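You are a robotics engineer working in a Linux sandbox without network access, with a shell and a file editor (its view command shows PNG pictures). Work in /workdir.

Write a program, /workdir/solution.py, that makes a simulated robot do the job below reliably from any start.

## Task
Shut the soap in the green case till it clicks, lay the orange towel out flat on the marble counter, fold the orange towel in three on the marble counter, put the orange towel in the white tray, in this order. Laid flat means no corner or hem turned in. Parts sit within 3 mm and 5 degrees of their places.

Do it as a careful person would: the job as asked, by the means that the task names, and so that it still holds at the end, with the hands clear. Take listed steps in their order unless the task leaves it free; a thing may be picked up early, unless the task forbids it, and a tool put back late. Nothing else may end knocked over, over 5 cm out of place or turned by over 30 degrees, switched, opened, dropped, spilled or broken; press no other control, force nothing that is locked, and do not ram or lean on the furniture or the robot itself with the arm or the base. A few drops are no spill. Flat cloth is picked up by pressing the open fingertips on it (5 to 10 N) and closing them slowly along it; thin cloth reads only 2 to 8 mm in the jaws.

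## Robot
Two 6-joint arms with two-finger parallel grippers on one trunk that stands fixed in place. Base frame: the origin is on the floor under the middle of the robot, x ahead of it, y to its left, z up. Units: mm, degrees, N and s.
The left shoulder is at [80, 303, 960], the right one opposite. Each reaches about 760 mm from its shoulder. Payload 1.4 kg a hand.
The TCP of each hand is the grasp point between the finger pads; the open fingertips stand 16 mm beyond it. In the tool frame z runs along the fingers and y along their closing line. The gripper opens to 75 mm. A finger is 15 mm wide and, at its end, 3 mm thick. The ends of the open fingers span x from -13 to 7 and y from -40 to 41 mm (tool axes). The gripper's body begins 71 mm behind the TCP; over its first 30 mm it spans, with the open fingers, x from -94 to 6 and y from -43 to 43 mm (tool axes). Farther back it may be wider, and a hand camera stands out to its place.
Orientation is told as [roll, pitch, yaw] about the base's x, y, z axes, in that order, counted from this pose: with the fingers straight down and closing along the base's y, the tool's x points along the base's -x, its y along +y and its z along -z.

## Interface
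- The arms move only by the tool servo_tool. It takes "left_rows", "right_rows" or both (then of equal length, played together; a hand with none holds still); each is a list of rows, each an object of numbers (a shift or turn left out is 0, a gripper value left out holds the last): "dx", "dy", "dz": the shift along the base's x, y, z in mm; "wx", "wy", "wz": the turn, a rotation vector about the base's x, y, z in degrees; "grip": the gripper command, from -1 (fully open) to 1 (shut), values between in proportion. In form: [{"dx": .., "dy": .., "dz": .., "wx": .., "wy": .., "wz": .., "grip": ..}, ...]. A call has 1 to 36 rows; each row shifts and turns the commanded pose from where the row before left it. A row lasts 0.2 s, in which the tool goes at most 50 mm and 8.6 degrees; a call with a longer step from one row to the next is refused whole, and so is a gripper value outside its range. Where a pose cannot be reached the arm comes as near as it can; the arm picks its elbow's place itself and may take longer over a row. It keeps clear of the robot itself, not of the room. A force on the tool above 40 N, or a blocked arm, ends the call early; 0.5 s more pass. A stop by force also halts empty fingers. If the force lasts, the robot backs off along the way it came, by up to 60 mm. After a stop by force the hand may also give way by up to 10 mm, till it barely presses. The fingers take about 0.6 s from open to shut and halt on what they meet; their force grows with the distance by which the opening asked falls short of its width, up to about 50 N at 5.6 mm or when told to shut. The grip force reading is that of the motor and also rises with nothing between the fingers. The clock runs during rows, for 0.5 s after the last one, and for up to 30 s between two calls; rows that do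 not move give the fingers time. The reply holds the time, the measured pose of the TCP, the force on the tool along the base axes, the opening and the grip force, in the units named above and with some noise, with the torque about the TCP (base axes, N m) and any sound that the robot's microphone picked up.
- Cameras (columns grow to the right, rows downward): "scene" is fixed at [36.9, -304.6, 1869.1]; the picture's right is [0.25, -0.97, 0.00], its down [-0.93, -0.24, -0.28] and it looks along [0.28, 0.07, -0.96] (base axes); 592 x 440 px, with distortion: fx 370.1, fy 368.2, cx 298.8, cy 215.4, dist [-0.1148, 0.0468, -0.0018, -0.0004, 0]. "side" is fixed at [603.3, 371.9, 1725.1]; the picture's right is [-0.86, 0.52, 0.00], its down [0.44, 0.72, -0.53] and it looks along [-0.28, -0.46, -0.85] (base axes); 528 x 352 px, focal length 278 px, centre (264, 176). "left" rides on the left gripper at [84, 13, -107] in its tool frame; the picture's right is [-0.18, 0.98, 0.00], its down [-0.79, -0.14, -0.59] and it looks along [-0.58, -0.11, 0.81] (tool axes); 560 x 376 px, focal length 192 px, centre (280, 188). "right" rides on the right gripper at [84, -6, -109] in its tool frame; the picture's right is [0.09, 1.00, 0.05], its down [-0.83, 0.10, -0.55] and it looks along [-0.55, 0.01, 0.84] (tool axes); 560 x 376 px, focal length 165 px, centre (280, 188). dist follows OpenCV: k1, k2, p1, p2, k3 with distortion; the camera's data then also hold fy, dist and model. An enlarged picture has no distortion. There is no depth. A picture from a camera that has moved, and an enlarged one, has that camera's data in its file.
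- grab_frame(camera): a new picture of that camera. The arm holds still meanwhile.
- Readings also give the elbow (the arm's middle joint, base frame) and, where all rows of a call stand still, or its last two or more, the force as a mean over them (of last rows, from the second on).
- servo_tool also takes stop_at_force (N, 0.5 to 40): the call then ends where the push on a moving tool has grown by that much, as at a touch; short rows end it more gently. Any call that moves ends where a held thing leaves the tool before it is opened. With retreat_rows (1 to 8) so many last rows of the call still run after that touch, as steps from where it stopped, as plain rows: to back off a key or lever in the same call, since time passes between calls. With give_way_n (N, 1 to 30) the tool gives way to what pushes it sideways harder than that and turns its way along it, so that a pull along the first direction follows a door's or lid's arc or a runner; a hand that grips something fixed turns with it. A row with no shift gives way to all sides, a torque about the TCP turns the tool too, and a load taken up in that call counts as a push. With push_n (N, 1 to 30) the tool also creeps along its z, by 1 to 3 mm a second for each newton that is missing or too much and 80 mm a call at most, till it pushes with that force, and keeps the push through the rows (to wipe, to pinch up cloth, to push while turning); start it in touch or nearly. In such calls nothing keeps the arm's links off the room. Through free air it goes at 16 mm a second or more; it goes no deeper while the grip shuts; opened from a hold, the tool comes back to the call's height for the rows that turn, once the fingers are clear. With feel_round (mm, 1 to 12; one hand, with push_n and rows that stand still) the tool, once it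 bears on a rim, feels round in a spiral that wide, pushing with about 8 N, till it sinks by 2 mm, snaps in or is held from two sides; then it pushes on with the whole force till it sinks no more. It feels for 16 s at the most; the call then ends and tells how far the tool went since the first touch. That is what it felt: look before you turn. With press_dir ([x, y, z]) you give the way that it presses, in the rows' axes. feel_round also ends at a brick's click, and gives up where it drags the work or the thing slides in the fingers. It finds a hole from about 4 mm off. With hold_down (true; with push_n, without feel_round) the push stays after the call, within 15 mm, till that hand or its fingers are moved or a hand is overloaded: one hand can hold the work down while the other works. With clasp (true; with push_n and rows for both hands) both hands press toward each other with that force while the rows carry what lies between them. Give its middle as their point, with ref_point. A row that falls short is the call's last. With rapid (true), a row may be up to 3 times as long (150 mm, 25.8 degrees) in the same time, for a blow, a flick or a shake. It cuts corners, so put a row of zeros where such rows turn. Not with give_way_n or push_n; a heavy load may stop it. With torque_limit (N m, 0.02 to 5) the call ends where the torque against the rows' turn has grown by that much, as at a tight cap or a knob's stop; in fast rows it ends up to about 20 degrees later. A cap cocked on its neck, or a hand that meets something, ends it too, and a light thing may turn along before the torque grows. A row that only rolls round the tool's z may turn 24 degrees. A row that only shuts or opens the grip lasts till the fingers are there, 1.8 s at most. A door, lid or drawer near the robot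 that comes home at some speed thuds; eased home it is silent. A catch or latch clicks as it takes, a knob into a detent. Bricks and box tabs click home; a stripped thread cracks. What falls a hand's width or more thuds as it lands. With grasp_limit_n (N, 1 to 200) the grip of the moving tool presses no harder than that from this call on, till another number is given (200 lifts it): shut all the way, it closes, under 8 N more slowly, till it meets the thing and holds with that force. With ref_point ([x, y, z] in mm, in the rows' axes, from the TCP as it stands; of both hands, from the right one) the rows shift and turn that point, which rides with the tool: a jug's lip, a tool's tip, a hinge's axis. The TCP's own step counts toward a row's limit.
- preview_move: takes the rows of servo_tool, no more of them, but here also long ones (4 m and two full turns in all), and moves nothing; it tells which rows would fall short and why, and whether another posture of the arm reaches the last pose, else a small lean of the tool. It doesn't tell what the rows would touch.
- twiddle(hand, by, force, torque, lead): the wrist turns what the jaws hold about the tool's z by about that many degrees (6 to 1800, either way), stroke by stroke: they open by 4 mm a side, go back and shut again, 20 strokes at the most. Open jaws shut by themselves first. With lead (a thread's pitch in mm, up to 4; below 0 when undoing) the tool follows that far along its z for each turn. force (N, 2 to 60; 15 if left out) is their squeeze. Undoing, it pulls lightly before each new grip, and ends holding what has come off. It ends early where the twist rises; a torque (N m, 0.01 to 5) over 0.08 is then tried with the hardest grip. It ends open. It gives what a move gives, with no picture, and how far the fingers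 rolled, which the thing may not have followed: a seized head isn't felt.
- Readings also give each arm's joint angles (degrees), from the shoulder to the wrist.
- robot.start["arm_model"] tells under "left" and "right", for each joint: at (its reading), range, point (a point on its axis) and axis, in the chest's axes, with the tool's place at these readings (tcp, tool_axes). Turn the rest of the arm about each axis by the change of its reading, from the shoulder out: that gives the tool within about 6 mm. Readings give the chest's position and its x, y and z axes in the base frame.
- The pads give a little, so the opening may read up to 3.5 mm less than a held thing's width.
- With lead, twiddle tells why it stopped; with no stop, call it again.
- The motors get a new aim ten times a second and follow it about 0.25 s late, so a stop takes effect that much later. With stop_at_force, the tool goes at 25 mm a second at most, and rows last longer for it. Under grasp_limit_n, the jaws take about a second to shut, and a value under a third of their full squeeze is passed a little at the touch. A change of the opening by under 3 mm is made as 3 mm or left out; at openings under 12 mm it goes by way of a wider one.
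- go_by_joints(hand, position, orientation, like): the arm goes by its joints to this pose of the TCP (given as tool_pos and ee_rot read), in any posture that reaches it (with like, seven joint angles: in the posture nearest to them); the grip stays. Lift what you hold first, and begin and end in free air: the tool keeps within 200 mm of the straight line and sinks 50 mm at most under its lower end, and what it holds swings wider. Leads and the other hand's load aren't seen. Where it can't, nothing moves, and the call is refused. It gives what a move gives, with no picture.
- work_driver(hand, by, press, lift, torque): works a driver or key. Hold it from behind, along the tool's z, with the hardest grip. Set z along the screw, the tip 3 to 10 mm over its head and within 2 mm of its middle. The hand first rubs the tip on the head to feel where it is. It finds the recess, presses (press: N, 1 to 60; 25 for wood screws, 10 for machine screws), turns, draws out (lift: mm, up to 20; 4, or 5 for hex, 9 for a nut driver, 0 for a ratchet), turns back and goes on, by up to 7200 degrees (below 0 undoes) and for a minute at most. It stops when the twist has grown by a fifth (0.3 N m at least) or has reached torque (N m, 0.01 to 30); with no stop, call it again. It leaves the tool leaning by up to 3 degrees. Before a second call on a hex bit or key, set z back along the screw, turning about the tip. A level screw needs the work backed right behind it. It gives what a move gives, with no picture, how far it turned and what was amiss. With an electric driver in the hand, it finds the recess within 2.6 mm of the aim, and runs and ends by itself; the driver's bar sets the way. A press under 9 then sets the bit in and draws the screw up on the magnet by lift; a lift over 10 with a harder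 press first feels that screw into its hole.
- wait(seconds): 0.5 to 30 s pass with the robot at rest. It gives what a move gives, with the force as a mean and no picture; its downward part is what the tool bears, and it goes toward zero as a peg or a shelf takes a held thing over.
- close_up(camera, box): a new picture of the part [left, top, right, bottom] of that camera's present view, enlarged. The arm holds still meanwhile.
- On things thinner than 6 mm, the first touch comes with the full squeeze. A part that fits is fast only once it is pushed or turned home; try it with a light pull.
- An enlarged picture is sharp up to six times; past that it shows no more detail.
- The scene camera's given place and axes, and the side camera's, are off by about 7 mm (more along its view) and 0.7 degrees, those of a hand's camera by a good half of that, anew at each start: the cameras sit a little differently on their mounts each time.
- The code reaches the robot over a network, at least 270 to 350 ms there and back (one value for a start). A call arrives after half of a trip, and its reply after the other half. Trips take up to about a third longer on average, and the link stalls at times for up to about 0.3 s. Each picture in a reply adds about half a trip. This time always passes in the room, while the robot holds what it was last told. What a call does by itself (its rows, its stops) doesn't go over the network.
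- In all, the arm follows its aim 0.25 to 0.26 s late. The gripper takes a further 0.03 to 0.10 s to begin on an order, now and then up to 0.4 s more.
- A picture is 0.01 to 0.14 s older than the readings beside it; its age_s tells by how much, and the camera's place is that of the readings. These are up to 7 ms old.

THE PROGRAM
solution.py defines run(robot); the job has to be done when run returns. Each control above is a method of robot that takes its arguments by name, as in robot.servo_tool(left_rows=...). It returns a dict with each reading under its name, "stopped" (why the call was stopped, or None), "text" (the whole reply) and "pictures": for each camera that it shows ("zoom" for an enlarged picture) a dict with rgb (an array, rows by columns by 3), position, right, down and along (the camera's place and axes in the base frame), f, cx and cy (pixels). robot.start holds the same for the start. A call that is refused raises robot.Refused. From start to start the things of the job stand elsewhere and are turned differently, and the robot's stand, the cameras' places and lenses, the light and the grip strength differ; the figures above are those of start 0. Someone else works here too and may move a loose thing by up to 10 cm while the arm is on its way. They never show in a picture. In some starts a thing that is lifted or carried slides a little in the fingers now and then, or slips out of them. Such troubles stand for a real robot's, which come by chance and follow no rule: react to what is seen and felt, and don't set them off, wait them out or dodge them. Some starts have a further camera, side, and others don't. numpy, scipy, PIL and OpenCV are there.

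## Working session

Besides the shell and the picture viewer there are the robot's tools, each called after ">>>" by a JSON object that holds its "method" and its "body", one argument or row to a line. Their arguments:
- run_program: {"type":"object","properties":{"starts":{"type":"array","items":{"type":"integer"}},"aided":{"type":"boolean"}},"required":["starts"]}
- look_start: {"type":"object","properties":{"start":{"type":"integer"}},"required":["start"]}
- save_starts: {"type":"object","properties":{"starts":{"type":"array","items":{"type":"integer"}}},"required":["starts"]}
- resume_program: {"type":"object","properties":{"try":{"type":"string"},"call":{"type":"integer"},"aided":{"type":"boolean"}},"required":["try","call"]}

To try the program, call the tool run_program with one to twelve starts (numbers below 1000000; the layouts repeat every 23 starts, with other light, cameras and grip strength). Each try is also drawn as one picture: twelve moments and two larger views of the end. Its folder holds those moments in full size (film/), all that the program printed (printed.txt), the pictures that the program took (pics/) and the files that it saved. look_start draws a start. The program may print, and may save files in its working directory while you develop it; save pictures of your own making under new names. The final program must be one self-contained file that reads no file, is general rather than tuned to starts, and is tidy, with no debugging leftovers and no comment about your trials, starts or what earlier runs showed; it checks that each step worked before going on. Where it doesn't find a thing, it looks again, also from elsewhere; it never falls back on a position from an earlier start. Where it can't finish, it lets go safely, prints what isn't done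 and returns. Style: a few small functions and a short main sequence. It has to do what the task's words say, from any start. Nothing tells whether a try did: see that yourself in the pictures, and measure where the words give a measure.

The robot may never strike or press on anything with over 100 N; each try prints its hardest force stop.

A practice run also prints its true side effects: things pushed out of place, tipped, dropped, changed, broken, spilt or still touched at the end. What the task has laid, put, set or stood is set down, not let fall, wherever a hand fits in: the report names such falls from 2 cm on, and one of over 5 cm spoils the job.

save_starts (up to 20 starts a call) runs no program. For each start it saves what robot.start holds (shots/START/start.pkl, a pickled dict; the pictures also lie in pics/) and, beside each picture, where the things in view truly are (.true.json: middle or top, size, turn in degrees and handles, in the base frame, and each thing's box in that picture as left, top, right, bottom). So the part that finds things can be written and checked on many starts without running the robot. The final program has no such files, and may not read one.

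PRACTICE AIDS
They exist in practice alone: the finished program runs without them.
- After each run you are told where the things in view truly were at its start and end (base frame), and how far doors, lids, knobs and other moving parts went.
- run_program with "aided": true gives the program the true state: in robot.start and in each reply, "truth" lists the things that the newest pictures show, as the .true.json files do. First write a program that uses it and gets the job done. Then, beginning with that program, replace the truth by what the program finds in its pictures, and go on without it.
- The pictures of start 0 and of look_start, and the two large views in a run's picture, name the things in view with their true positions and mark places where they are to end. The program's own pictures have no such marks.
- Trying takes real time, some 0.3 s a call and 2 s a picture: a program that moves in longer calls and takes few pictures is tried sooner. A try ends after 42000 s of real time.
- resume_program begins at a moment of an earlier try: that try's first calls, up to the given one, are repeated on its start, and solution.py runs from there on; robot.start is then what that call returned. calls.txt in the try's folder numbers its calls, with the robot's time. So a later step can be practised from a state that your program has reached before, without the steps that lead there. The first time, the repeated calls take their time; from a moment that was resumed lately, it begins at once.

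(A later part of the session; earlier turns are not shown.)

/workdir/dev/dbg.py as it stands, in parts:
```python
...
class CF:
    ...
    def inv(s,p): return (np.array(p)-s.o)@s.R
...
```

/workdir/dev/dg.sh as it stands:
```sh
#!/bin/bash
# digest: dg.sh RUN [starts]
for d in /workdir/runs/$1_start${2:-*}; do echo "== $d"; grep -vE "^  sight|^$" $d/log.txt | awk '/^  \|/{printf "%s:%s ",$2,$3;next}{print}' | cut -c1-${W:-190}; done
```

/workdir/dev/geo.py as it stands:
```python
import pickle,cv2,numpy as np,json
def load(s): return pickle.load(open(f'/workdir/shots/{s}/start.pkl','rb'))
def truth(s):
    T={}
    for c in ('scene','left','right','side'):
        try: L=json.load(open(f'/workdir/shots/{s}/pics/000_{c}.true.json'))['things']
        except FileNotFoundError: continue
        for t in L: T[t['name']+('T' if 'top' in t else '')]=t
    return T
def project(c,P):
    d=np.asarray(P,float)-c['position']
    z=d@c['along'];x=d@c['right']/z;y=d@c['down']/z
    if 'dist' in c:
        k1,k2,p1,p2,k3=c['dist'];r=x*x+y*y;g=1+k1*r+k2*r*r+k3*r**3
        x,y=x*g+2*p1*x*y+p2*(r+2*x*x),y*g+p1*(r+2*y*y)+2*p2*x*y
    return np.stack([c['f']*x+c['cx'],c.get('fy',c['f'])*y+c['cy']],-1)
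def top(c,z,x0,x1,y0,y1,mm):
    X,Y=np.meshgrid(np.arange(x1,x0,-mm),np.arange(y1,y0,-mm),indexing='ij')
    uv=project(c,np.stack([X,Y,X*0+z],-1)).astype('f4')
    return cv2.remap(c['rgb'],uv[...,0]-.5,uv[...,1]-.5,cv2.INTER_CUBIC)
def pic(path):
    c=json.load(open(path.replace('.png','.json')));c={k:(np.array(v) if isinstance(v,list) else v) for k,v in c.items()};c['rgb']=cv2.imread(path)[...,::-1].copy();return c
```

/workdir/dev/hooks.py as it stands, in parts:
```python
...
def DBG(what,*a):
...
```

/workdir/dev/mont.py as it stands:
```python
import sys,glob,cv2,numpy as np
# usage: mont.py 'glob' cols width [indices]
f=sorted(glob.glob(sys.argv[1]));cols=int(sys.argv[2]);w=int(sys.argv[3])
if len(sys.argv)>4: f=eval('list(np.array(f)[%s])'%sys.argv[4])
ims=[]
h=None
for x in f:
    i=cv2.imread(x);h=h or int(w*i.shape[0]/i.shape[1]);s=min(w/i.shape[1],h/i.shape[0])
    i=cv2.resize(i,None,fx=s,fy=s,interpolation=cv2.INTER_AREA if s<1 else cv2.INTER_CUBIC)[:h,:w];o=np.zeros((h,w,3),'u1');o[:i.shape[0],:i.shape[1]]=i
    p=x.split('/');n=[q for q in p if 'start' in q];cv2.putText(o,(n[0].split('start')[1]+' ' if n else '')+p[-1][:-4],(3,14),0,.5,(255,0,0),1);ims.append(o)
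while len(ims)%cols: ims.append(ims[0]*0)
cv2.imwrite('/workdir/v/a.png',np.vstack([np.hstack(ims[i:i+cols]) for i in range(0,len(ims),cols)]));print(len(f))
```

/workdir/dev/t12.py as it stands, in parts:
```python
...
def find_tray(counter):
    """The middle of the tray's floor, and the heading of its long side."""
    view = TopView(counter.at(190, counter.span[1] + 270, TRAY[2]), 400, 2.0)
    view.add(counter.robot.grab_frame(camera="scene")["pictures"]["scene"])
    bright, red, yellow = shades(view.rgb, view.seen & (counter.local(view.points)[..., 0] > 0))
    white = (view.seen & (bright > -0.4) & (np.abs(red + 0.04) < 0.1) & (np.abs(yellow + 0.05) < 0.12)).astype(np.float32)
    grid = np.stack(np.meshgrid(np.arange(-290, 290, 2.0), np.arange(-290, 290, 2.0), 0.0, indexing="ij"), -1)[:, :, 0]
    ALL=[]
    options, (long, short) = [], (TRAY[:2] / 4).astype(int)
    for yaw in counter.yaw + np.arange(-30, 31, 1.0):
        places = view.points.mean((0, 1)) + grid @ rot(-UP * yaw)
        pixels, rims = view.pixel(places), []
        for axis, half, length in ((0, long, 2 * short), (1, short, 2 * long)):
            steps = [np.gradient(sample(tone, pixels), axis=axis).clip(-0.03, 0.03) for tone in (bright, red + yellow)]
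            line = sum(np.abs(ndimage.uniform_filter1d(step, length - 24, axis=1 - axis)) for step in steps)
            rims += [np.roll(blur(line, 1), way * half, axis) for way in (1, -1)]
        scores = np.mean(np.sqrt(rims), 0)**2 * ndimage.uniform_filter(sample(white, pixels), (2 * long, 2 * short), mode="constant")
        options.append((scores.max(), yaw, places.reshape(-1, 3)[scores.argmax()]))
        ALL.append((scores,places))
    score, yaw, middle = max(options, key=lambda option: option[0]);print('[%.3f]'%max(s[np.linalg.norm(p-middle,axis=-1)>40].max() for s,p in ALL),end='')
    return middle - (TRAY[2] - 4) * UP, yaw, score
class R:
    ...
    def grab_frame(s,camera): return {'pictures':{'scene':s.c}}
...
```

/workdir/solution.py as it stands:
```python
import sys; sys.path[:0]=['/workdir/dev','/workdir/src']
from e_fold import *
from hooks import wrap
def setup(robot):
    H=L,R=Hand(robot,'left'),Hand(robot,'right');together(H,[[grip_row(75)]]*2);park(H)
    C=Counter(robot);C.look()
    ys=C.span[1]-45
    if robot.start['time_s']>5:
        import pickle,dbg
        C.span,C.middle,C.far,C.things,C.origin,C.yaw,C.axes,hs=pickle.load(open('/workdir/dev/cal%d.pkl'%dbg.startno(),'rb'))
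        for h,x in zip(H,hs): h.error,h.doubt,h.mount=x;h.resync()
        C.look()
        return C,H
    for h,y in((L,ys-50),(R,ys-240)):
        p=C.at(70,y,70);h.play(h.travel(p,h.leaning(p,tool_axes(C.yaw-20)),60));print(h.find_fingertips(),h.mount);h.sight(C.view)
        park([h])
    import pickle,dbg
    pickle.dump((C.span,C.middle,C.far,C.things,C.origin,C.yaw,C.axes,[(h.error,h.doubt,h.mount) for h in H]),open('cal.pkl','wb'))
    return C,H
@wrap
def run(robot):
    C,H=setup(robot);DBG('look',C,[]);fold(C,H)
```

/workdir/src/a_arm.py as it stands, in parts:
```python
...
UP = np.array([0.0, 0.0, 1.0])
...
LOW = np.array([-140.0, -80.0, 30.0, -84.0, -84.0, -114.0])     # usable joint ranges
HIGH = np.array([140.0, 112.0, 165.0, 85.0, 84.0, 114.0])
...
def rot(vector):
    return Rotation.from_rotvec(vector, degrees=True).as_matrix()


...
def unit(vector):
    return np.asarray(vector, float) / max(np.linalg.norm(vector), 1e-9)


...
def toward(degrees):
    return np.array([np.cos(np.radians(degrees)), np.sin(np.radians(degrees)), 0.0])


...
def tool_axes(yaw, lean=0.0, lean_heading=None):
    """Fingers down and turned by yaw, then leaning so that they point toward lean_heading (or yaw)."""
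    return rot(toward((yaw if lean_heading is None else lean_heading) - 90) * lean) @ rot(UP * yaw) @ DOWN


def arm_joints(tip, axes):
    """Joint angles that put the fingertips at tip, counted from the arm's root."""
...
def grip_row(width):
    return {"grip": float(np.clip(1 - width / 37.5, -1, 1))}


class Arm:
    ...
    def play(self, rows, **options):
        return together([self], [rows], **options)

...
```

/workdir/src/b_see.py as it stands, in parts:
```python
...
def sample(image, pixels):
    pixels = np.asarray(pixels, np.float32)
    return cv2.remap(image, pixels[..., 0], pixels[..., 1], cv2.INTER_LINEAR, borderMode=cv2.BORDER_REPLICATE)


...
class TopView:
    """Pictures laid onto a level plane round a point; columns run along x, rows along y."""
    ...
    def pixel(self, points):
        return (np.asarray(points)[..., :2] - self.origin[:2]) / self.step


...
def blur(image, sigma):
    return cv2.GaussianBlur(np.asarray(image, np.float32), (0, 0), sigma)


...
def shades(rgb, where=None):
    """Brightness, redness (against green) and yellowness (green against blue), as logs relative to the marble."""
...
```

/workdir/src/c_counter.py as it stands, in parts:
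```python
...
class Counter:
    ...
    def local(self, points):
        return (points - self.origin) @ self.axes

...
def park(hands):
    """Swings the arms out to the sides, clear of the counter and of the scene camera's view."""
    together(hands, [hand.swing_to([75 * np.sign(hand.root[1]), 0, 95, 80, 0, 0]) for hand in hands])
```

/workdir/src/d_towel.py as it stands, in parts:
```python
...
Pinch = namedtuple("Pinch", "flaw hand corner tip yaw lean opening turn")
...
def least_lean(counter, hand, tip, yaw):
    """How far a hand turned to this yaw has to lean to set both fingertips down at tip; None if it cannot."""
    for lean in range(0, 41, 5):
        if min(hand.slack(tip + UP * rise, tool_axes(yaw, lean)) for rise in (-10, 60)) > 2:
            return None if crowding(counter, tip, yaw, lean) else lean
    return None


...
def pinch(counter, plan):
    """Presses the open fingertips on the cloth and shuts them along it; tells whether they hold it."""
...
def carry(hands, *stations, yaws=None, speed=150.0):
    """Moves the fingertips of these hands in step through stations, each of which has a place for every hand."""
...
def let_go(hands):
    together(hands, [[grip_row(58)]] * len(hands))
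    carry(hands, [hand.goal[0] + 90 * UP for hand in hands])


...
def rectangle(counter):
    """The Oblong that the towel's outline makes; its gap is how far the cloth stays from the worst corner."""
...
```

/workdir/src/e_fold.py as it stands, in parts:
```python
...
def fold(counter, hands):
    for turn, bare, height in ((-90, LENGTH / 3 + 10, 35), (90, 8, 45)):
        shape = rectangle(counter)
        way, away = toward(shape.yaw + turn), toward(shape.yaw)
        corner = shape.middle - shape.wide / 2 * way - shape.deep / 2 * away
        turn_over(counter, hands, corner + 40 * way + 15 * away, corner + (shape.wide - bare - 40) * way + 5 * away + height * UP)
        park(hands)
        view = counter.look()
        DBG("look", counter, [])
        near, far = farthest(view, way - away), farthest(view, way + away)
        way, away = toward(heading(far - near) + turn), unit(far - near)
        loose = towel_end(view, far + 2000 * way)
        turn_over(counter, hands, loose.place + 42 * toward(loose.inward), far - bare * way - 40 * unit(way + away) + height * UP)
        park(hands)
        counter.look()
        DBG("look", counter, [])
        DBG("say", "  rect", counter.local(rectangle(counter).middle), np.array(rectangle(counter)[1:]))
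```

View /workdir/v/a.png

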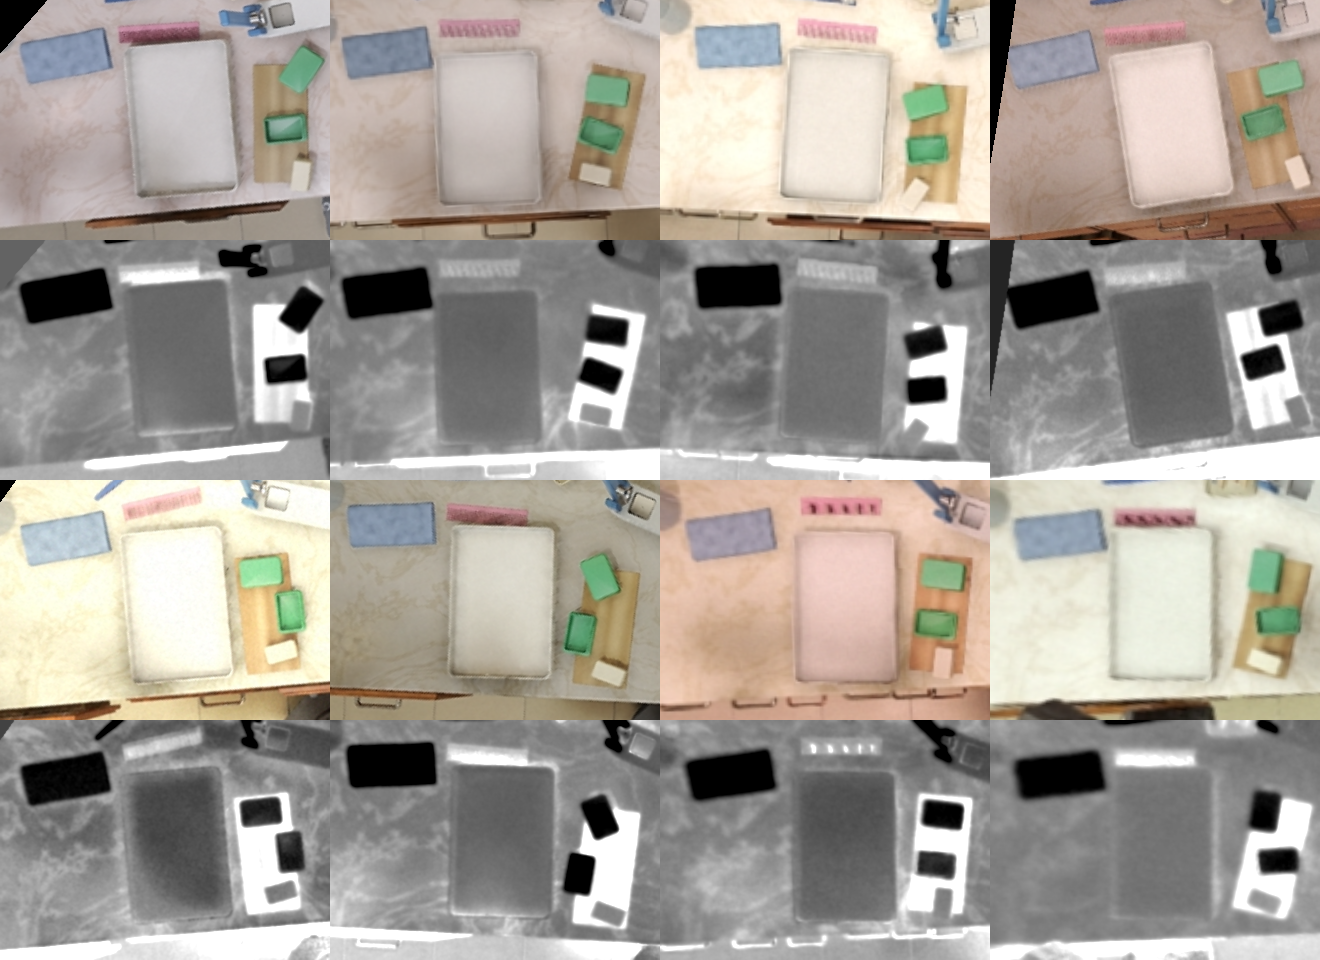

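```bash
cd /workdir; python - <<'E'
s=open('dev/t12.py').read()
a=s.index("    white = ");b=s.index("    grid =")
s=s[:a]+"""    rough = blur(np.abs(blur(red + yellow, 1) - blur(red + yellow, 4)), 2)
    white = (view.seen & (bright > -0.4)) * np.clip(0.5 - 10 * (red + yellow), 0, 1) / (1 + (rough / 0.008)**2)
    white = (white * (red + yellow > -0.25)).astype(np.float32)
"""+s[b:]
s=s.replace("""(2 * long, 2 * short), mode""","""(2 * long - 12, 2 * short - 12), mode""")
open('dev/t12.py','w').write(s)
E
python dev/t12.py
```

```text
[0.019]1 P [11. -1.  7.] 0 0.037 | [0.020]2 P [ 3. -1.  1.] -1 0.027 | [0.017]5 P [  6. -23.  -1.] 0 0.024 | [0.013]6 P [19.  5.  2.] 0 0.04 | [0.020]8 P [11. 11. -3.] 1 0.032 | [0.015]9 P [ 2. -9. -1.] 0 0.03 | [0.015]11 P [1. 5. 9.] 0 0.035 | [0.017]12 P [-2. -1.  9.] 0 0.038 | [0.019]13 P [24. -9.  7.] 0 0.031 | [0.014]14 P [-13.  -3.  -4.] 0 0.034 | [0.014]18  [  9. -16.  -5.] 0 0.031 | [0.019]21  [-9. 12. -3.] 0 0.028 | [0.010]25  [-2.  3. -7.] 0 0.022 | [0.018]29  [-6. -1. -3.] -1 0.034 | [0.015]31  [-2. -4. -2.] 1 0.028 | 0.8540892601013184
```

```bash
cd /workdir; python - <<'E'
s=open('src/e_fold.py').read()
s=s.replace("((-90, LENGTH / 3 + 10, 35), (90, 8, 45))","((-90, LENGTH / 3 + 17, 35), (90, 4, 45))").replace("shape.wide - bare - 40)","shape.wide - bare - 50)").replace("bare * way - 40 * unit(way + away)","(bare + 42) * way - 26 * away")
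s+='''

# ---------------------------------------------------------------- the tray

TRAY = np.array([305.0, 205.0, 25.0])


def find_tray(counter):
    """The middle of the tray's floor and the heading of its long side: a plain white oblong with a sharp rim."""
    view = TopView(counter.at(190, counter.span[1] + 270, TRAY[2]), 400, 2.0)
    view.add(counter.robot.grab_frame(camera="scene")["pictures"]["scene"])
    bright, red, yellow = shades(view.rgb, view.seen & (counter.local(view.points)[..., 0] > 0))
    warm = red + yellow
    veined = blur(np.abs(blur(warm, 1) - blur(warm, 4)), 2)
    plain = (view.seen & (bright > -0.4) & (warm > -0.25)) * np.clip(0.5 - 10 * warm, 0, 1) / (1 + (veined / 0.008)**2)
    grid, (long, short), options = np.mgrid[-290:290:2, -290:290:2, :1][..., 0], (TRAY[:2] / 4).astype(int), []
    for yaw in counter.yaw + np.arange(-30.0, 31):
        places = view.points.mean((0, 1)) + np.moveaxis(grid, 0, -1) @ rot(-UP * yaw)
        pixels, rims = view.pixel(places), []
        for axis, half, length in ((0, long, 2 * short), (1, short, 2 * long)):
            steps = [np.gradient(sample(tone, pixels), axis=axis).clip(-0.03, 0.03) for tone in (bright, warm)]
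            line = blur(sum(np.abs(ndimage.uniform_filter1d(step, length - 24, 1 - axis)) for step in steps), 1)
            rims += [np.roll(line, half, axis), np.roll(line, -half, axis)]
        inside = ndimage.uniform_filter(sample(plain, pixels), (2 * long - 12, 2 * short - 12), mode="constant")
        scores = np.mean(np.sqrt(rims), 0)**2 * inside
        options.append((scores.max(), yaw, places.reshape(-1, 3)[scores.argmax()]))
    score, yaw, middle = max(options, key=lambda option: option[0])
    DBG("say", "tray", middle, yaw, score)
    return (middle - (TRAY[2] - 4) * UP, yaw) if score > 0.012 else None


def put_in_tray(counter, hands):
    shape, (goal, goal_yaw) = rectangle(counter), find_tray(counter)
    hand, tip = hands[0], shape.middle + 6 * UP
    lean = least_lean(counter, hand, tip, shape.yaw)
    pinch(counter, Pinch(0, hand, None, tip, shape.yaw, lean, 75, 0))
    DBG("snap", "pinched", tip, 200)
    carry([hand], [tip + 60 * UP])
    DBG("snap", "up", tip, 200)
    carry([hand], [tip + 190 * UP])
    DBG("snap", "up", tip + 100 * UP, 200)
    DBG("where", hand)
    carry([hand], [goal + 190 * UP], yaws=[goal_yaw])
    carry([hand], [goal + 70 * UP], speed=80)
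    DBG("snap", "down", goal, 200)
    carry([hand], [goal + 22 * UP], speed=60)
    DBG("where", hand)
    let_go([hand])
    park(hands)
    DBG("snap", "end", goal, 200)
    DBG("where", hand)
'''
open('src/e_fold.py','w').write(s)
s=open('solution.py').read()
s=s.replace("fold(C,H)","put_in_tray(C,H)")
open('solution.py','w').write(s)
E
tail -6 runs/032_start2/calls.txt
```

```text
243 416.7 s servo_tool
244 421.8 s servo_tool
245 422.2 s close_up
246 422.7 s close_up
247 423.2 s close_up
248 423.8 s grab_frame
```

>>> {"method": "resume_program", "body": {
  "try": "032_start2",
  "call": 244,
  "aided": true
}}

```text
start 2: the program ran to its end; ended at 472 s after 40 calls; force stops 0; side effects: none; picture: runs/033_start2/film.png
truly, at the start (base frame, mm): green soap case middle [408.0, 227.0, 780.0], turned -20.0 degrees; small soap cake middle [329.0, 234.0, 781.0], turned -12.0 degrees; soap case lid middle [497.0, 213.0, 780.0], turned -7.0 degrees; orange towel middle [452.0, -304.0, 783.0], its own corners [[411.0, -213.0, 767.0], [531.0, -300.0, 767.0], [613.0, -312.0, 772.0], [331.0, -389.0, 767.0]], 36% lying open; marble counter top [416.0, 264.0, 765.0], turned -87.0 degrees; white tray top [418.0, 451.0, 768.0], turned 3.0 degrees; white tray middle [418.0, 451.0, 777.0], turned 3.0 degrees; tablet middle [571.0, -156.0, 771.0], turned 10.0 degrees; soap board middle [426.0, 216.0, 767.0], turned -11.0 degrees; tablet counting tray middle [583.0, -108.0, 769.0], turned -80.0 degrees; tablet middle [603.0, -105.0, 771.0], turned 10.0 degrees; tablet middle [610.0, -149.0, 771.0], turned 10.0 degrees; blue face flannel middle [567.0, 662.0, 770.0], its own corners [[542.0, 572.0, 767.0], [543.0, 573.0, 773.0], [520.0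, 739.0, 773.0], [516.0, 739.0, 767.0]], 56% lying open; medicine cup middle [594.0, -257.0, 785.0], turned 3.0 degrees; top tablet drawer middle [393.0, 478.0, 582.0], slid to 42.6 (shut 0.0, open 380.0); comb middle [623.0, 479.0, 767.0], turned -89.0 degrees
truly, at the end (base frame, mm): green soap case middle [408.0, 227.0, 780.0], turned -20.0 degrees; small soap cake middle [329.0, 234.0, 781.0], turned -12.0 degrees; soap case lid middle [497.0, 213.0, 780.0], turned -7.0 degrees; orange towel middle [418.0, 448.0, 785.0], its own corners [[542.0, 451.0, 774.0], [511.0, 504.0, 788.0], [337.0, 489.0, 786.0], [327.0, 389.0, 778.0]], 29% lying open; marble counter top [416.0, 264.0, 765.0], turned -87.0 degrees; white tray top [418.0, 451.0, 768.0], turned 3.0 degrees; white tray middle [418.0, 451.0, 777.0], turned 3.0 degrees; grey face flannel middle [452.0, -520.0, 770.0], its own corners [[557.0, -553.0, 767.0], [556.0, -552.0, 773.0], [360.0, -573.0, 773.0], [360.0, -577.0, 767.0]], 55% lying open
truly, parts that move: top tablet drawer slides from 0 (shut) to 380 (open) mm: 42.6 at the start, 42.6 to 42.6 on the way, 42.6 at the end; top hearing drawer slides from 0 (shut) to 380 (open) mm: 0 at the start, 0 to 0 on the way, 0 at the end; monday lid turns from 0 (shut) to 115 (open) degrees: -0 at the start, -0 to -0 on the way, -0 at the end; sunday lid turns from 0 (shut) to 115 (open) degrees: -0 at the start, -0 to -0 on the way, -0 at the end; tuesday lid turns from 0 (shut) to 115 (open) degrees: -0 at the start, -0 to -0 on the way, -0 at the end; wednesday lid turns from 0 (shut) to 115 (open) degrees: -0 at the start, -0 to -0 on the way, -0 at the end; thursday lid turns from 0 (shut) to 115 (open) degrees: -0 at the start, -0 to -0 on the way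, -0 at the end; saturday lid turns from 0 (shut) to 115 (open) degrees: -0 at the start, -0 to -0 on the way, -0 at the end
[0.38]
```

```bash
cd /workdir; dev/dg.sh 033 | grep -vE "no sight|^True" | tr -s ' ' | cut -c1-150; python dev/mont.py 'runs/033_start2/d*.png' 3 500 '1:'
```

```text
== /workdir/runs/033_start2
LOOK d1 37232 0.38 795.0 [[260, -117, 10], [241, -39, 30], [7, -41, 23], [23, -139, 19]]
tray [420.9 450.2 790. ] 1.75 0.026923466
 pinch left at [127. -78.] yaw 3 lean 15 err [-1.5 -1.4 7.9] 4.7 c3 120 w 11.4
 tip [124 -72 193] [241 -83 131] [196 -13 141] [ 66 -23 134] [ 66 -124 124]
 tip [168 453 29] [291 453 9] [261 506 22] [ 94 499 21] [ 86 398 13]
 tip [-119 557 241] [294 450 9] [265 505 23] [ 91 498 21] [ 76 399 13]
6
```

View /workdir/v/a.png

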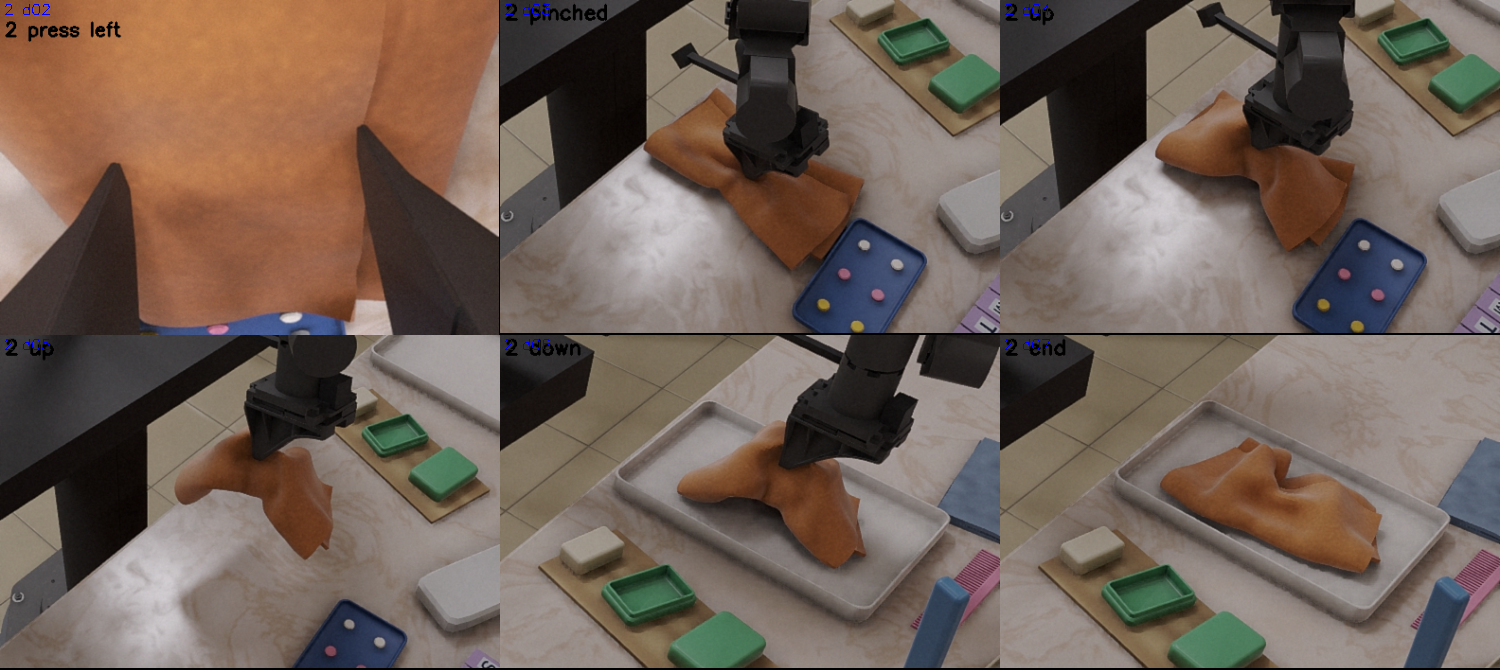

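```bash
cd /workdir; python - <<'E'
s=open('src/e_fold.py').read()
a=s.index('def put_in_tray')
s=s[:a]+'''def put_in_tray(counter, hands):
    shape, (goal, goal_yaw) = rectangle(counter), find_tray(counter)
    hand, tip, away = hands[0], shape.middle - 55 * toward(shape.yaw) + 6 * UP, toward(goal_yaw)
    lean = least_lean(counter, hand, tip, shape.yaw)
    pinch(counter, Pinch(0, hand, None, tip, shape.yaw, lean, 75, 0))
    carry([hand], [tip + 40 * away + 100 * UP], [tip + 70 * away + 250 * UP])
    DBG("snap", "up", tip + 130 * UP, 200)
    DBG("where", hand)
    carry([hand], [goal + 20 * away + 250 * UP], yaws=[goal_yaw])
    carry([hand], [goal + 45 * away + 175 * UP], speed=80)
    DBG("where", hand)
    carry([hand], [goal + 30 * away + 140 * UP], [goal - 30 * away + 80 * UP], speed=80)
    DBG("snap", "down", goal, 200)
    DBG("where", hand)
    carry([hand], [goal - 58 * away + 30 * UP], [goal - 58 * away + 6 * UP], speed=60)
    DBG("where", hand)
    hand.play([grip_row(75)])
    carry([hand], [hand.goal[0] + 90 * UP])
    park(hands)
    DBG("snap", "end", goal, 200)
    DBG("where", hand)
'''
open('src/e_fold.py','w').write(s)
E
```

```text
(no output)
```

>>> {"method": "resume_program", "body": {
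  "try": "032_start2",
  "call": 244,
  "aided": true
}}

```text
start 2: the program ran to its end; ended at 475 s after 40 calls; force stops 0; side effects: none; picture: runs/034_start2/film.png
truly, at the start (base frame, mm): green soap case middle [408.0, 227.0, 780.0], turned -20.0 degrees; small soap cake middle [329.0, 234.0, 781.0], turned -12.0 degrees; soap case lid middle [497.0, 213.0, 780.0], turned -7.0 degrees; orange towel middle [452.0, -304.0, 783.0], its own corners [[411.0, -213.0, 767.0], [531.0, -300.0, 767.0], [613.0, -312.0, 772.0], [331.0, -389.0, 767.0]], 36% lying open; marble counter top [416.0, 264.0, 765.0], turned -87.0 degrees; white tray top [418.0, 451.0, 768.0], turned 3.0 degrees; white tray middle [418.0, 451.0, 777.0], turned 3.0 degrees; tablet middle [571.0, -156.0, 771.0], turned 10.0 degrees; soap board middle [426.0, 216.0, 767.0], turned -11.0 degrees; tablet counting tray middle [583.0, -108.0, 769.0], turned -80.0 degrees; tablet middle [603.0, -105.0, 771.0], turned 10.0 degrees; tablet middle [610.0, -149.0, 771.0], turned 10.0 degrees; blue face flannel middle [567.0, 662.0, 770.0], its own corners [[542.0, 572.0, 767.0], [543.0, 573.0, 773.0], [520.0, 739.0, 773.0], [516.0, 739.0, 767.0]], 56% lying open; medicine cup middle [594.0, -257.0, 785.0], turned 3.0 degrees; top tablet drawer middle [393.0, 478.0, 582.0], slid to 42.6 (shut 0.0, open 380.0); comb middle [623.0, 479.0, 767.0], turned -89.0 degrees
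truly, at the end (base frame, mm): green soap case middle [408.0, 227.0, 780.0], turned -20.0 degrees; small soap cake middle [329.0, 234.0, 781.0], turned -12.0 degrees; soap case lid middle [497.0, 213.0, 780.0], turned -7.0 degrees; orange towel middle [409.0, 442.0, 781.0], its own corners [[536.0, 417.0, 778.0], [505.0, 492.0, 801.0], [294.0, 475.0, 794.0], [306.0, 384.0, 778.0]], 33% lying open; marble counter top [416.0, 264.0, 765.0], turned -87.0 degrees; white tray top [418.0, 451.0, 768.0], turned 3.0 degrees; white tray middle [418.0, 451.0, 777.0], turned 3.0 degrees; grey face flannel middle [452.0, -520.0, 770.0], its own corners [[557.0, -553.0, 767.0], [556.0, -552.0, 773.0], [360.0, -573.0, 773.0], [360.0, -577.0, 767.0]], 55% lying open
truly, parts that move: top tablet drawer slides from 0 (shut) to 380 (open) mm: 42.6 at the start, 42.6 to 42.6 on the way, 42.6 at the end; top hearing drawer slides from 0 (shut) to 380 (open) mm: 0 at the start, 0 to 0 on the way, 0 at the end; tuesday lid turns from 0 (shut) to 115 (open) degrees: -0 at the start, -0 to -0 on the way, -0 at the end; wednesday lid turns from 0 (shut) to 115 (open) degrees: -0 at the start, -0 to -0 on the way, -0 at the end; monday lid turns from 0 (shut) to 115 (open) degrees: -0 at the start, -0 to -0 on the way, -0 at the end; crusher lever turns from 0 (shut) to 80 (open) degrees: 80 at the start, 80 to 80 on the way, 80 at the end
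[0.38]
```

```bash
cd /workdir; dev/dg.sh 034 | grep -vE "no sight|^True" | tr -s ' ' | cut -c1-150; python dev/mont.py 'runs/034_start2/d*.png' 3 500 '2:'
```

```text
== /workdir/runs/034_start2
LOOK d1 37228 0.38 795.0 [[260, -117, 10], [241, -39, 30], [7, -41, 23], [23, -139, 19]]
tray [420.9 450.2 790. ] 1.75 0.027040854
 pinch left at [ 72. -79.] yaw 3 lean 0 err [-2.1 2.1 9.8] 6.3 c2 75 w 12.5
 tip [139 -74 256] [ 228 -114 141] [229 -28 163] [ 89 -45 229] [ 105 -100 201]
 tip [217 451 178] [298 429 42] [288 510 85] [161 474 175] [170 430 133]
 tip [138 453 81] [275 422 11] [270 500 45] [ 84 473 82] [ 88 429 40]
 tip [111 453 21] [285 418 12] [254 495 36] [ 58 472 30] [ 66 421 12]
 tip [-120 555 244] [286 417 13] [259 493 36] [ 47 486 29] [ 55 395 13]
3
```

View /workdir/v/a.png

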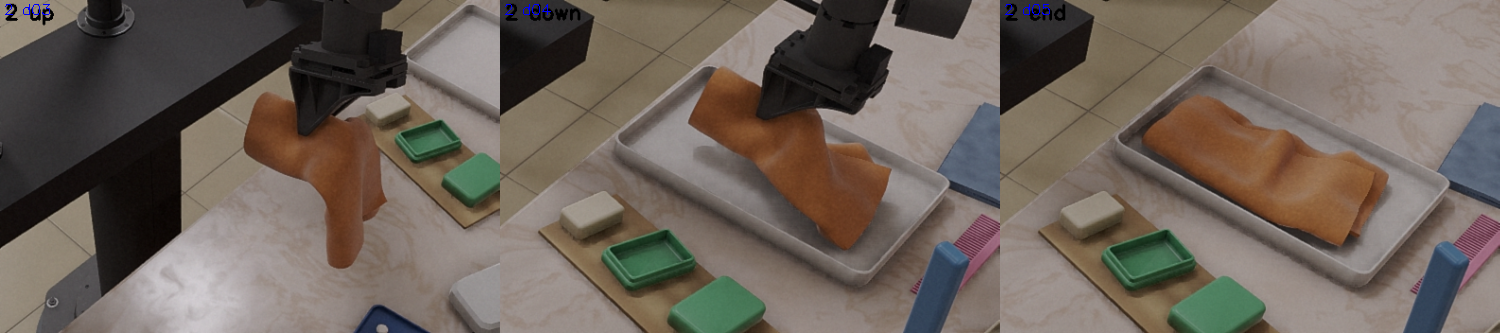

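```bash
cd /workdir; python - <<'E'
s=open('src/e_fold.py').read()
a=s.index('def put_in_tray')
s=s[:a]+'''def put_in_tray(counter, hands):
    shape, (goal, goal_yaw) = rectangle(counter), find_tray(counter)
    hand, tip, away = hands[0], shape.middle - 72 * toward(shape.yaw) + 6 * UP, toward(goal_yaw)
    lean = least_lean(counter, hand, tip, shape.yaw - 90)
    pinch(counter, Pinch(0, hand, None, tip, shape.yaw - 90, lean, 70, 0))
    carry([hand], [tip + 50 * away + 110 * UP], [tip + 90 * away + 260 * UP])
    DBG("snap", "up", tip + 130 * UP, 200)
    DBG("where", hand)
    carry([hand], [goal + 20 * away + 260 * UP], yaws=[goal_yaw - 90])
    carry([hand], [goal + 90 * away + 195 * UP], speed=80)
    DBG("where", hand)
    carry([hand], [goal + 50 * away + 150 * UP], [goal - 30 * away + 80 * UP], speed=120)
    DBG("snap", "down", goal, 200)
    DBG("where", hand)
    carry([hand], [goal - 50 * away + 30 * UP], [goal - 50 * away + 16 * UP], speed=60)
    DBG("where", hand)
    hand.play([grip_row(75)])
    carry([hand], [hand.goal[0] + 90 * UP - 20 * away])
    park(hands)
    DBG("snap", "end", goal, 200)
    DBG("where", hand)
'''
open('src/e_fold.py','w').write(s)
E
```

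```text
(no output)
```

>>> {"method": "resume_program", "body": {
  "try": "032_start2",
  "call": 244,
  "aided": true
}}

```text
start 2: the program ran to its end; ended at 479 s after 40 calls; force stops 0; side effects: none; picture: runs/035_start2/film.png
truly, at the start (base frame, mm): green soap case middle [408.0, 227.0, 780.0], turned -20.0 degrees; small soap cake middle [329.0, 234.0, 781.0], turned -12.0 degrees; soap case lid middle [497.0, 213.0, 780.0], turned -7.0 degrees; orange towel middle [452.0, -304.0, 783.0], its own corners [[411.0, -213.0, 767.0], [531.0, -300.0, 767.0], [613.0, -312.0, 772.0], [331.0, -389.0, 767.0]], 36% lying open; marble counter top [416.0, 264.0, 765.0], turned -87.0 degrees; white tray top [418.0, 451.0, 768.0], turned 3.0 degrees; white tray middle [418.0, 451.0, 777.0], turned 3.0 degrees; tablet middle [571.0, -156.0, 771.0], turned 10.0 degrees; soap board middle [426.0, 216.0, 767.0], turned -11.0 degrees; tablet counting tray middle [583.0, -108.0, 769.0], turned -80.0 degrees; tablet middle [603.0, -105.0, 771.0], turned 10.0 degrees; tablet middle [610.0, -149.0, 771.0], turned 10.0 degrees; blue face flannel middle [567.0, 662.0, 770.0], its own corners [[542.0, 572.0, 767.0], [543.0, 573.0, 773.0], [520.0, 739.0, 773.0], [516.0, 739.0, 767.0]], 56% lying open; medicine cup middle [594.0, -257.0, 785.0], turned 3.0 degrees; top tablet drawer middle [393.0, 478.0, 582.0], slid to 42.6 (shut 0.0, open 380.0); comb middle [623.0, 479.0, 767.0], turned -89.0 degrees
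truly, at the end (base frame, mm): green soap case middle [408.0, 227.0, 780.0], turned -20.0 degrees; small soap cake middle [329.0, 234.0, 781.0], turned -12.0 degrees; soap case lid middle [497.0, 213.0, 780.0], turned -7.0 degrees; orange towel middle [423.0, 438.0, 778.0], its own corners [[551.0, 389.0, 778.0], [534.0, 487.0, 799.0], [310.0, 479.0, 789.0], [320.0, 383.0, 786.0]], 35% lying open; marble counter top [416.0, 264.0, 765.0], turned -87.0 degrees; white tray top [418.0, 451.0, 768.0], turned 3.0 degrees; white tray middle [418.0, 451.0, 777.0], turned 3.0 degrees; grey face flannel middle [452.0, -520.0, 770.0], its own corners [[557.0, -553.0, 767.0], [556.0, -552.0, 773.0], [360.0, -573.0, 773.0], [360.0, -577.0, 767.0]], 55% lying open
truly, parts that move: top tablet drawer slides from 0 (shut) to 380 (open) mm: 42.6 at the start, 42.6 to 42.6 on the way, 42.6 at the end; top hearing drawer slides from 0 (shut) to 380 (open) mm: 0 at the start, 0 to 0 on the way, 0 at the end; tuesday lid turns from 0 (shut) to 115 (open) degrees: -0 at the start, -0 to -0 on the way, -0 at the end; wednesday lid turns from 0 (shut) to 115 (open) degrees: -0 at the start, -0 to -0 on the way, -0 at the end; crusher lever turns from 0 (shut) to 80 (open) degrees: 80 at the start, 80 to 80 on the way, 80 at the end
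[0.38]
```

```bash
cd /workdir; dev/dg.sh 035 | grep -vE "no sight|^True" | tr -s ' ' | cut -c1-150; python dev/mont.py 'runs/035_start2/d*.png' 3 500 '2:'
```

```text
== /workdir/runs/035_start2
LOOK d1 37229 0.38 795.0 [[260, -117, 10], [241, -39, 30], [7, -41, 23], [23, -139, 19]]
tray [420.9 450.2 790. ] 1.75 0.027044991
 pinch left at [ 55. -79.] yaw -87 lean 0 err [ 0.3 -0.6 10.1] 6.1 c2 60 w 11.2
 tip [140 -79 262] [ 185 -188 106] [182 -86 102] [117 -55 228] [ 104 -114 258]
 tip [263 453 204] [304 397 24] [304 491 48] [236 480 191] [230 411 194]
 tip [144 454 86] [295 389 13] [280 487 34] [118 480 74] [112 409 79]
 tip [123 455 25] [295 388 13] [282 487 34] [ 97 483 23] [ 91 407 25]
 tip [-122 553 245] [300 388 13] [287 487 34] [ 63 489 24] [ 69 393 21]
3
```

View /workdir/v/a.png

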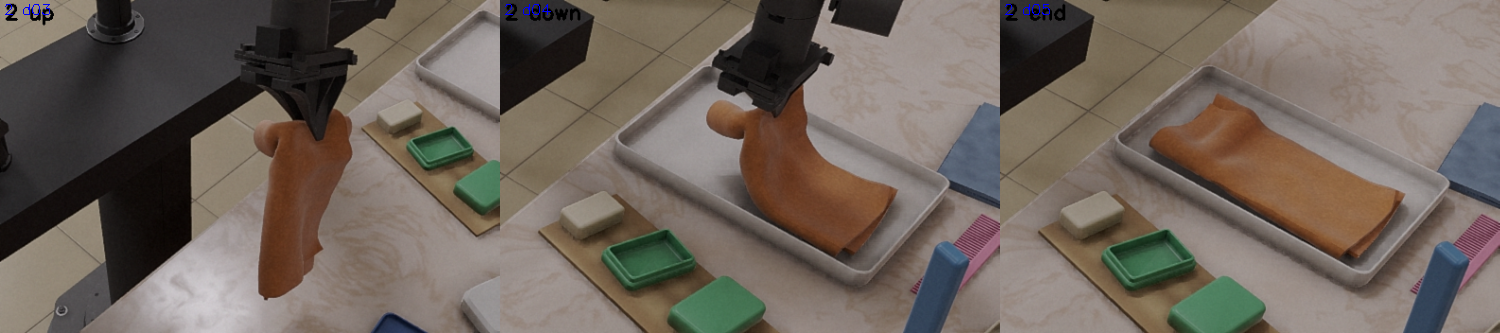

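```bash
cd /workdir
cat runs/013_start5/solution.py | head -50; ls runs/013_start5/pics/*.png | xargs -n1 basename | tr '\n' ' '; python - <<'E'
import sys; sys.path[:0]=['/workdir/dev']
from geo import *
import dbg
for s in range(40):
    T=truth(s);C=dbg.CF(T);o=[]
    for n in ('small soap cake','green soap case','soap case lid'):
        t=T.get(n)
        if t: p=np.array(t['centre']);o.append('%s y%d t%d r%d/%d'%((C.inv(p)+[157,0,0]).round().astype(int).tolist(),(t['yaw']+90)%180-90,t.get('tilt',0),np.hypot(p[0]-60,p[1]-300),np.hypot(p[0]-60,p[1]+300)))
        else: o.append('-')
    print(s,' | '.join(o).replace(', ',','))
print(T['green soap case'])
E
```

```text
import sys; sys.path[:0]=['/workdir/dev','/workdir/src']
from b_see import *
from dbg import *
def run(robot):
    T=things(robot.start);A=[Arm(robot,'right'),Arm(robot,'left')];F=CF(T);z=F.o[2]
    together(A,[a.park_rows() for a in A])
    r=robot.grab_frame(camera='scene');T=things(r);D=dict(T=T,scene=r['pictures']['scene'],shots=[],tips=[])
    D['map']=survey(robot,F(0,-200),(260,560))
    def shot(a,tag):
        r=robot.close_up(camera=a.side,box=[120,20,440,235]);D['shots'].append((a.side,tag,a.pose(),r['pictures']['zoom'],things(r)))
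    def tips(a):
        D['tips'].append((a.side,a.width(),a.pose(),robot.close_up(camera=a.side,box=[200,125,360,232])['pictures']['zoom']))
    rng=np.random.default_rng(1)
    for a in A:
        a.play(a.swing_to(np.clip(a.joints(F(-90,-200,170),tool_axes(0,15)),LOW,HIGH)))
        k=0
        while k<9:
            p=F(rng.uniform(-100,40),rng.uniform(-400,-120),rng.uniform(60,90));az=heading(p-a.base);yaw=az+rng.uniform(-100,100)
            R=tool_axes(yaw,rng.uniform(0,25),yaw)
            if a.slack(p,R)<0: continue
            k+=1;a.move(p,R);shot(a,'free')
        for w in(0,30,75): a.jaws(w);tips(a)
        if a.side=='left':
            for nm in('small soap cake','green soap case','soap case lid'):
                for h in(75,40):
                    t=things(robot.grab_frame(camera='scene')).get(nm,T[nm]);p=np.array(t['centre'])+UP*h
                    o=[tool_axes(t['yaw']+s,l,t['yaw']+s) for l in(0,10,20,30) for s in(90,-90)]
                    R=next((R for R in o if a.slack(p,R)>0),None)
                    if R is not None: a.move(p,R);shot(a,nm)
        a.move(F(-120,-100,150));a.play(a.park_rows())
    pickle.dump(D,open('data.pkl','wb'))
000_left.png 000_right.png 000_scene.png 000_side.png 002_scene.png 003_zoom.png 004_zoom.png 005_zoom.png 009_zoom.png 012_zoom.png 014_zoom.png 017_zoom.png 020_zoom.png 023_zoom.png 025_zoom.png 028_zoom.png 030_zoom.png 032_zoom.png 035_zoom.png 037_zoom.png 044_zoom.png 046_zoom.png 049_zoom.png 051_zoom.png 054_zoom.png 056_zoom.png 058_zoom.png 061_zoom.png 063_zoom.png 065_zoom.png 068_zoom.png 070_zoom.png 071_scene.png 073_zoom.png 074_scene.png 076_zoom.png 077_scene.png 079_zoom.png 080_scene.png 082_zoom.png 083_scene.png 086_zoom.png 087_scene.png 089_zoom.png 0 [34,0,17] y22 t0 r450/414 | [137,-4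,15] y76 t0 r534/489 | [255,-66,14] y-43 t6 r666/560
1 [51,-66,17] y83 t0 r337/443 | [146,-41,15] y7 t0 r389/526 | [262,-85,14] y57 t6 r510/589
2 [69,-25,16] y-12 t0 r276/597 | [147,-37,15] y-20 t0 r355/631 | [235,-55,15] y-7 t0 r445/673
3 [90,-10,17] y5 t0 r415/386 | [155,-50,15] y-36 t0 r487/412 | [285,0,16] y-63 t0 r548/549
4 [74,-3,17] y55 t0 r382/453 | [190,-28,15] y-2 t0 r484/529 | [265,-47,16] y-7 t0 r554/583
5 [46,13,17] y56 t0 r342/557 | [137,-8,16] y6 t0 r434/594 | [232,-1,16] y16 t0 r523/664
6 [65,-71,16] y-1 t9 r409/586 | [138,-65,15] y-9 t7 r474/642 | [262,-2,16] y-53 t0 r577/777
7 [50,-49,17] y53 t0 r350/501 | [140,-18,15] y-5 t0 r417/580 | [219,-63,16] y-6 t0 r508/602
8 [43,-72,17] y-70 t0 r349/532 | [153,-16,15] y16 t0 r421/648 | [234,-62,16] y14 t0 r513/681
9 [66,-32,17] y16 t0 r357/464 | [145,-55,15] y-83 t0 r431/504 | [229,-4,16] y7 t0 r473/601
10 [67,-82,17] y-50 t0 r256/705 | [145,-56,15] y24 t0 r336/766 | [251,-37,16] y18 t0 r444/842
11 [56,-69,16] y-21 t0 r323/438 | [132,-4,15] y80 t0 r351/533 | [248,-40,15] y-68 t0 r472/577
12 [55,-73,17] y-42 t0 r397/528 | [155,-19,15] y22 t0 r458/638 | [242,-11,16] y-10 t0 r537/711
13 [46,-32,17] y84 t0 r267/554 | [126,-20,15] y-7 t0 r335/608 | [224,-44,16] y-7 t0 r437/654
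14 [48,-16,17] y-78 t0 r299/561 | [166,0,15] y11 t0 r402/649 | [267,-67,14] y-76 t6 r520/680
15 [42,-10,17] y-24 t0 r462/557 | [147,-47,15] y-23 t0 r572/620 | [280,-1,16] y6 t11 r675/757
16 [67,-19,16] y-1 t0 r285/499 | [136,-9,15] y-8 t0 r337/546 | [284,-32,14] y19 t6 r480/630
17 [64,-56,16] y0 t0 r289/573 | [136,5,15] y-1 t0 r342/664 | [218,-87,15] y54 t0 r444/646
18 [34,-52,17] y-25 t0 r337/576 | [171,-4,15] y84 t0 r462/693 | [277,-34,16] y-12 t0 r571/742
19 [62,3,17] y-29 t0 r322/525 | [77,-92,12] y-63 t4 r394/464 | [259,-47,16] y38 t0 r518/634
20 [72,-85,17] y27 t0 r359/413 | [128,-44,15] y21 t0 r378/479 | [250,-53,16] y-27 t0 r488/552
21 [65,-24,17] y-22 t0 r385/921 | [145,-48,15] y3 t0 r430/927 | [245,-29,16] y81 t0 r523/987
22 [71,-60,17] y10 t0 r406/654 | [162,-12,15] y-15 t0 r495/745 | [243,-24,16] y8 t0 r576/785
23 [34,0,17] y22 t0 r450/414 | [137,-4,15] y76 t0 r534/489 | [255,-66,14] y-43 t6 r666/560
24 [51,-66,17] y83 t0 r269/524 | [146,-41,15] y7 t0 r339/600 | [263,-86,15] y57 t6 r464/650
25 [69,-25,17] y-12 t0 r374/653 | [147,-37,15] y-20 t0 r453/695 | [235,-54,16] y-7 t0 r543/746
26 [90,-11,17] y5 t0 r467/669 | [155,-51,15] y-36 t0 r542/691 | [285,0,16] y-63 t0 r654/826
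27 [74,-2,17] y55 t0 r456/529 | [191,-27,15] y-2 t0 r566/614 | [266,-46,16] y-7 t0 r639/673
28 [46,13,17] y56 t0 r342/557 | [137,-8,15] y6 t0 r434/594 | [232,-1,16] y16 t0 r523/664
29 [65,-71,16] y-1 t9 r491/487 | [138,-64,14] y-9 t7 r544/552 | [262,-2,16] y-53 t0 r621/691
30 [49,-50,17] y53 t0 r557/369 | [140,-19,15] y-5 t0 r596/464 | [219,-63,16] y-6 t0 r685/522
31 [43,-71,17] y-70 t0 r344/461 | [152,-15,15] y16 t0 r396/578 | [233,-62,16] y14 t0 r489/610
32 [66,-32,17] y16 t0 r357/464 | [145,-55,15] y-83 t0 r431/504 | [229,-4,16] y7 t0 r473/601
33 [67,-82,17] y-50 t0 r256/705 | [145,-56,15] y24 t0 r336/766 | [251,-37,16] y18 t0 r444/842
34 [56,-69,17] y-21 t0 r323/438 | [132,-4,15] y80 t0 r351/533 | [248,-40,16] y-68 t0 r472/577
35 [55,-73,17] y-42 t0 r327/531 | [155,-19,15] y22 t0 r393/637 | [242,-11,16] y-10 t0 r474/705
36 [46,-32,17] y84 t0 r335/540 | [126,-19,15] y-7 t0 r400/602 | [224,-43,16] y-7 t0 r500/657
37 [48,-17,17] y-78 t0 r299/561 | [166,1,15] y11 t0 r402/649 | [268,-64,14] y-76 t6 r520/680
38 [41,-11,16] y-24 t0 r449/486 | [147,-47,15] y-23 t0 r555/552 | [279,-2,15] y6 t11 r647/689
39 [67,-19,17] y-1 t0 r285/499 | [136,-9,15] y-8 t0 r337/546 | [284,-32,15] y19 t6 r480/630
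{'name': 'green soap case', 'centre': [364.0, 154.0, 782.0], 'size': [56.0, 84.0, 18.0], 'yaw': -8.0, 'tilt': 0, 'foot_top_z': [773.0, 791.0], 'box': [198, 134, 228, 157]}
```

```bash
cd /workdir; cat > dev/t14.py <<'E'
import sys,glob; sys.path[:0]=['/workdir/dev','/workdir/src']
from geo import *
import dbg
from a_arm import *
def slack(side,tip,ax):
    j=arm_joints(tip-[60,300*side,960],ax);return min((j-LOW).min(),(HIGH-j).min())
def leans(side,t,tilts=(0,)):
    p=np.array(t['centre']);return {l for l in range(-20,46,5) for f in(90,-90) for k in tilts if min(slack(side,p+UP*h,rot(toward(t['yaw']+f)*k)@tool_axes(t['yaw']+f,l)) for h in(-10,45))>1}
for s in sorted(int(d.split('/')[-1]) for d in glob.glob('/workdir/shots/*')):
    T=truth(s);C=dbg.CF(T)
    if any(n not in T for n in('small soap cake','green soap case','soap case lid')): print(s,'?',end=' ');continue
    if s<23 and 'crusher lever' in T: print(s,'lever',(C.inv(T['crusher lever']['centre'])-C.inv(T['soap case lid']['centre'])).round()[:2],end=' ')
    for n in('small soap cake','soap case lid'):
        o=[sorted(leans(h,T[n])&leans(h,T['green soap case'])) for h in(1,-1)]
        if not any(o): print('\n',s,n,'NONE; w/ tilt',[sorted(leans(h,T[n],(-8,0,8))&leans(h,T['green soap case'])) for h in(1,-1)],'thing',[sorted(leans(h,T[n])) for h in(1,-1)],'case',[sorted(leans(h,T['green soap case'])) for h in(1,-1)])
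print(T['crusher lever'],T['tablet crusher'])
E
python dev/t14.py
```

```text
4 lever [130. -34.] 7 lever [118.  -7.] 
 12 soap case lid NONE; w/ tilt [[-5, 0, 5, 10, 15, 20, 25, 30, 35, 40, 45], []] thing [[], []] case [[-5, 0, 5, 10, 15, 20, 25, 30, 35, 40, 45], []]
13 lever [122. -46.] 
 15 soap case lid NONE; w/ tilt [[], []] thing [[], []] case [[], [40, 45]]

 18 soap case lid NONE; w/ tilt [[], []] thing [[], []] case [[0, 5, 10, 15, 20, 25, 30, 35, 40, 45], []]

 22 soap case lid NONE; w/ tilt [[], []] thing [[], []] case [[-20, -15, -10, -5, 0, 5, 10, 15, 20, 25, 30, 35, 40, 45], []]

 25 soap case lid NONE; w/ tilt [[-15, -10, -5, 0, 5, 10, 15, 20, 25, 30], []] thing [[], []] case [[-20, -15, -10, -5, 0, 5, 10, 15, 20, 25, 30, 35, 40, 45], []]

 26 soap case lid NONE; w/ tilt [[45], []] thing [[], []] case [[-20, -15, 30, 35, 40, 45], []]

 27 soap case lid NONE; w/ tilt [[], []] thing [[], []] case [[45], []]

 29 soap case lid NONE; w/ tilt [[45], []] thing [[], []] case [[-20, -15, -10, 30, 35, 40, 45], [25, 30, 35, 40, 45]]

 38 soap case lid NONE; w/ tilt [[], []] thing [[], []] case [[], [20, 25, 30, 35, 40, 45]]Traceback (most recent call last):
  File "/workdir/dev/t14.py", line 16, in <module>
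    print(T['crusher lever'],T['tablet crusher'])
          ~^^^^^^^^^^^^^^^^^
KeyError: 'crusher lever'
```

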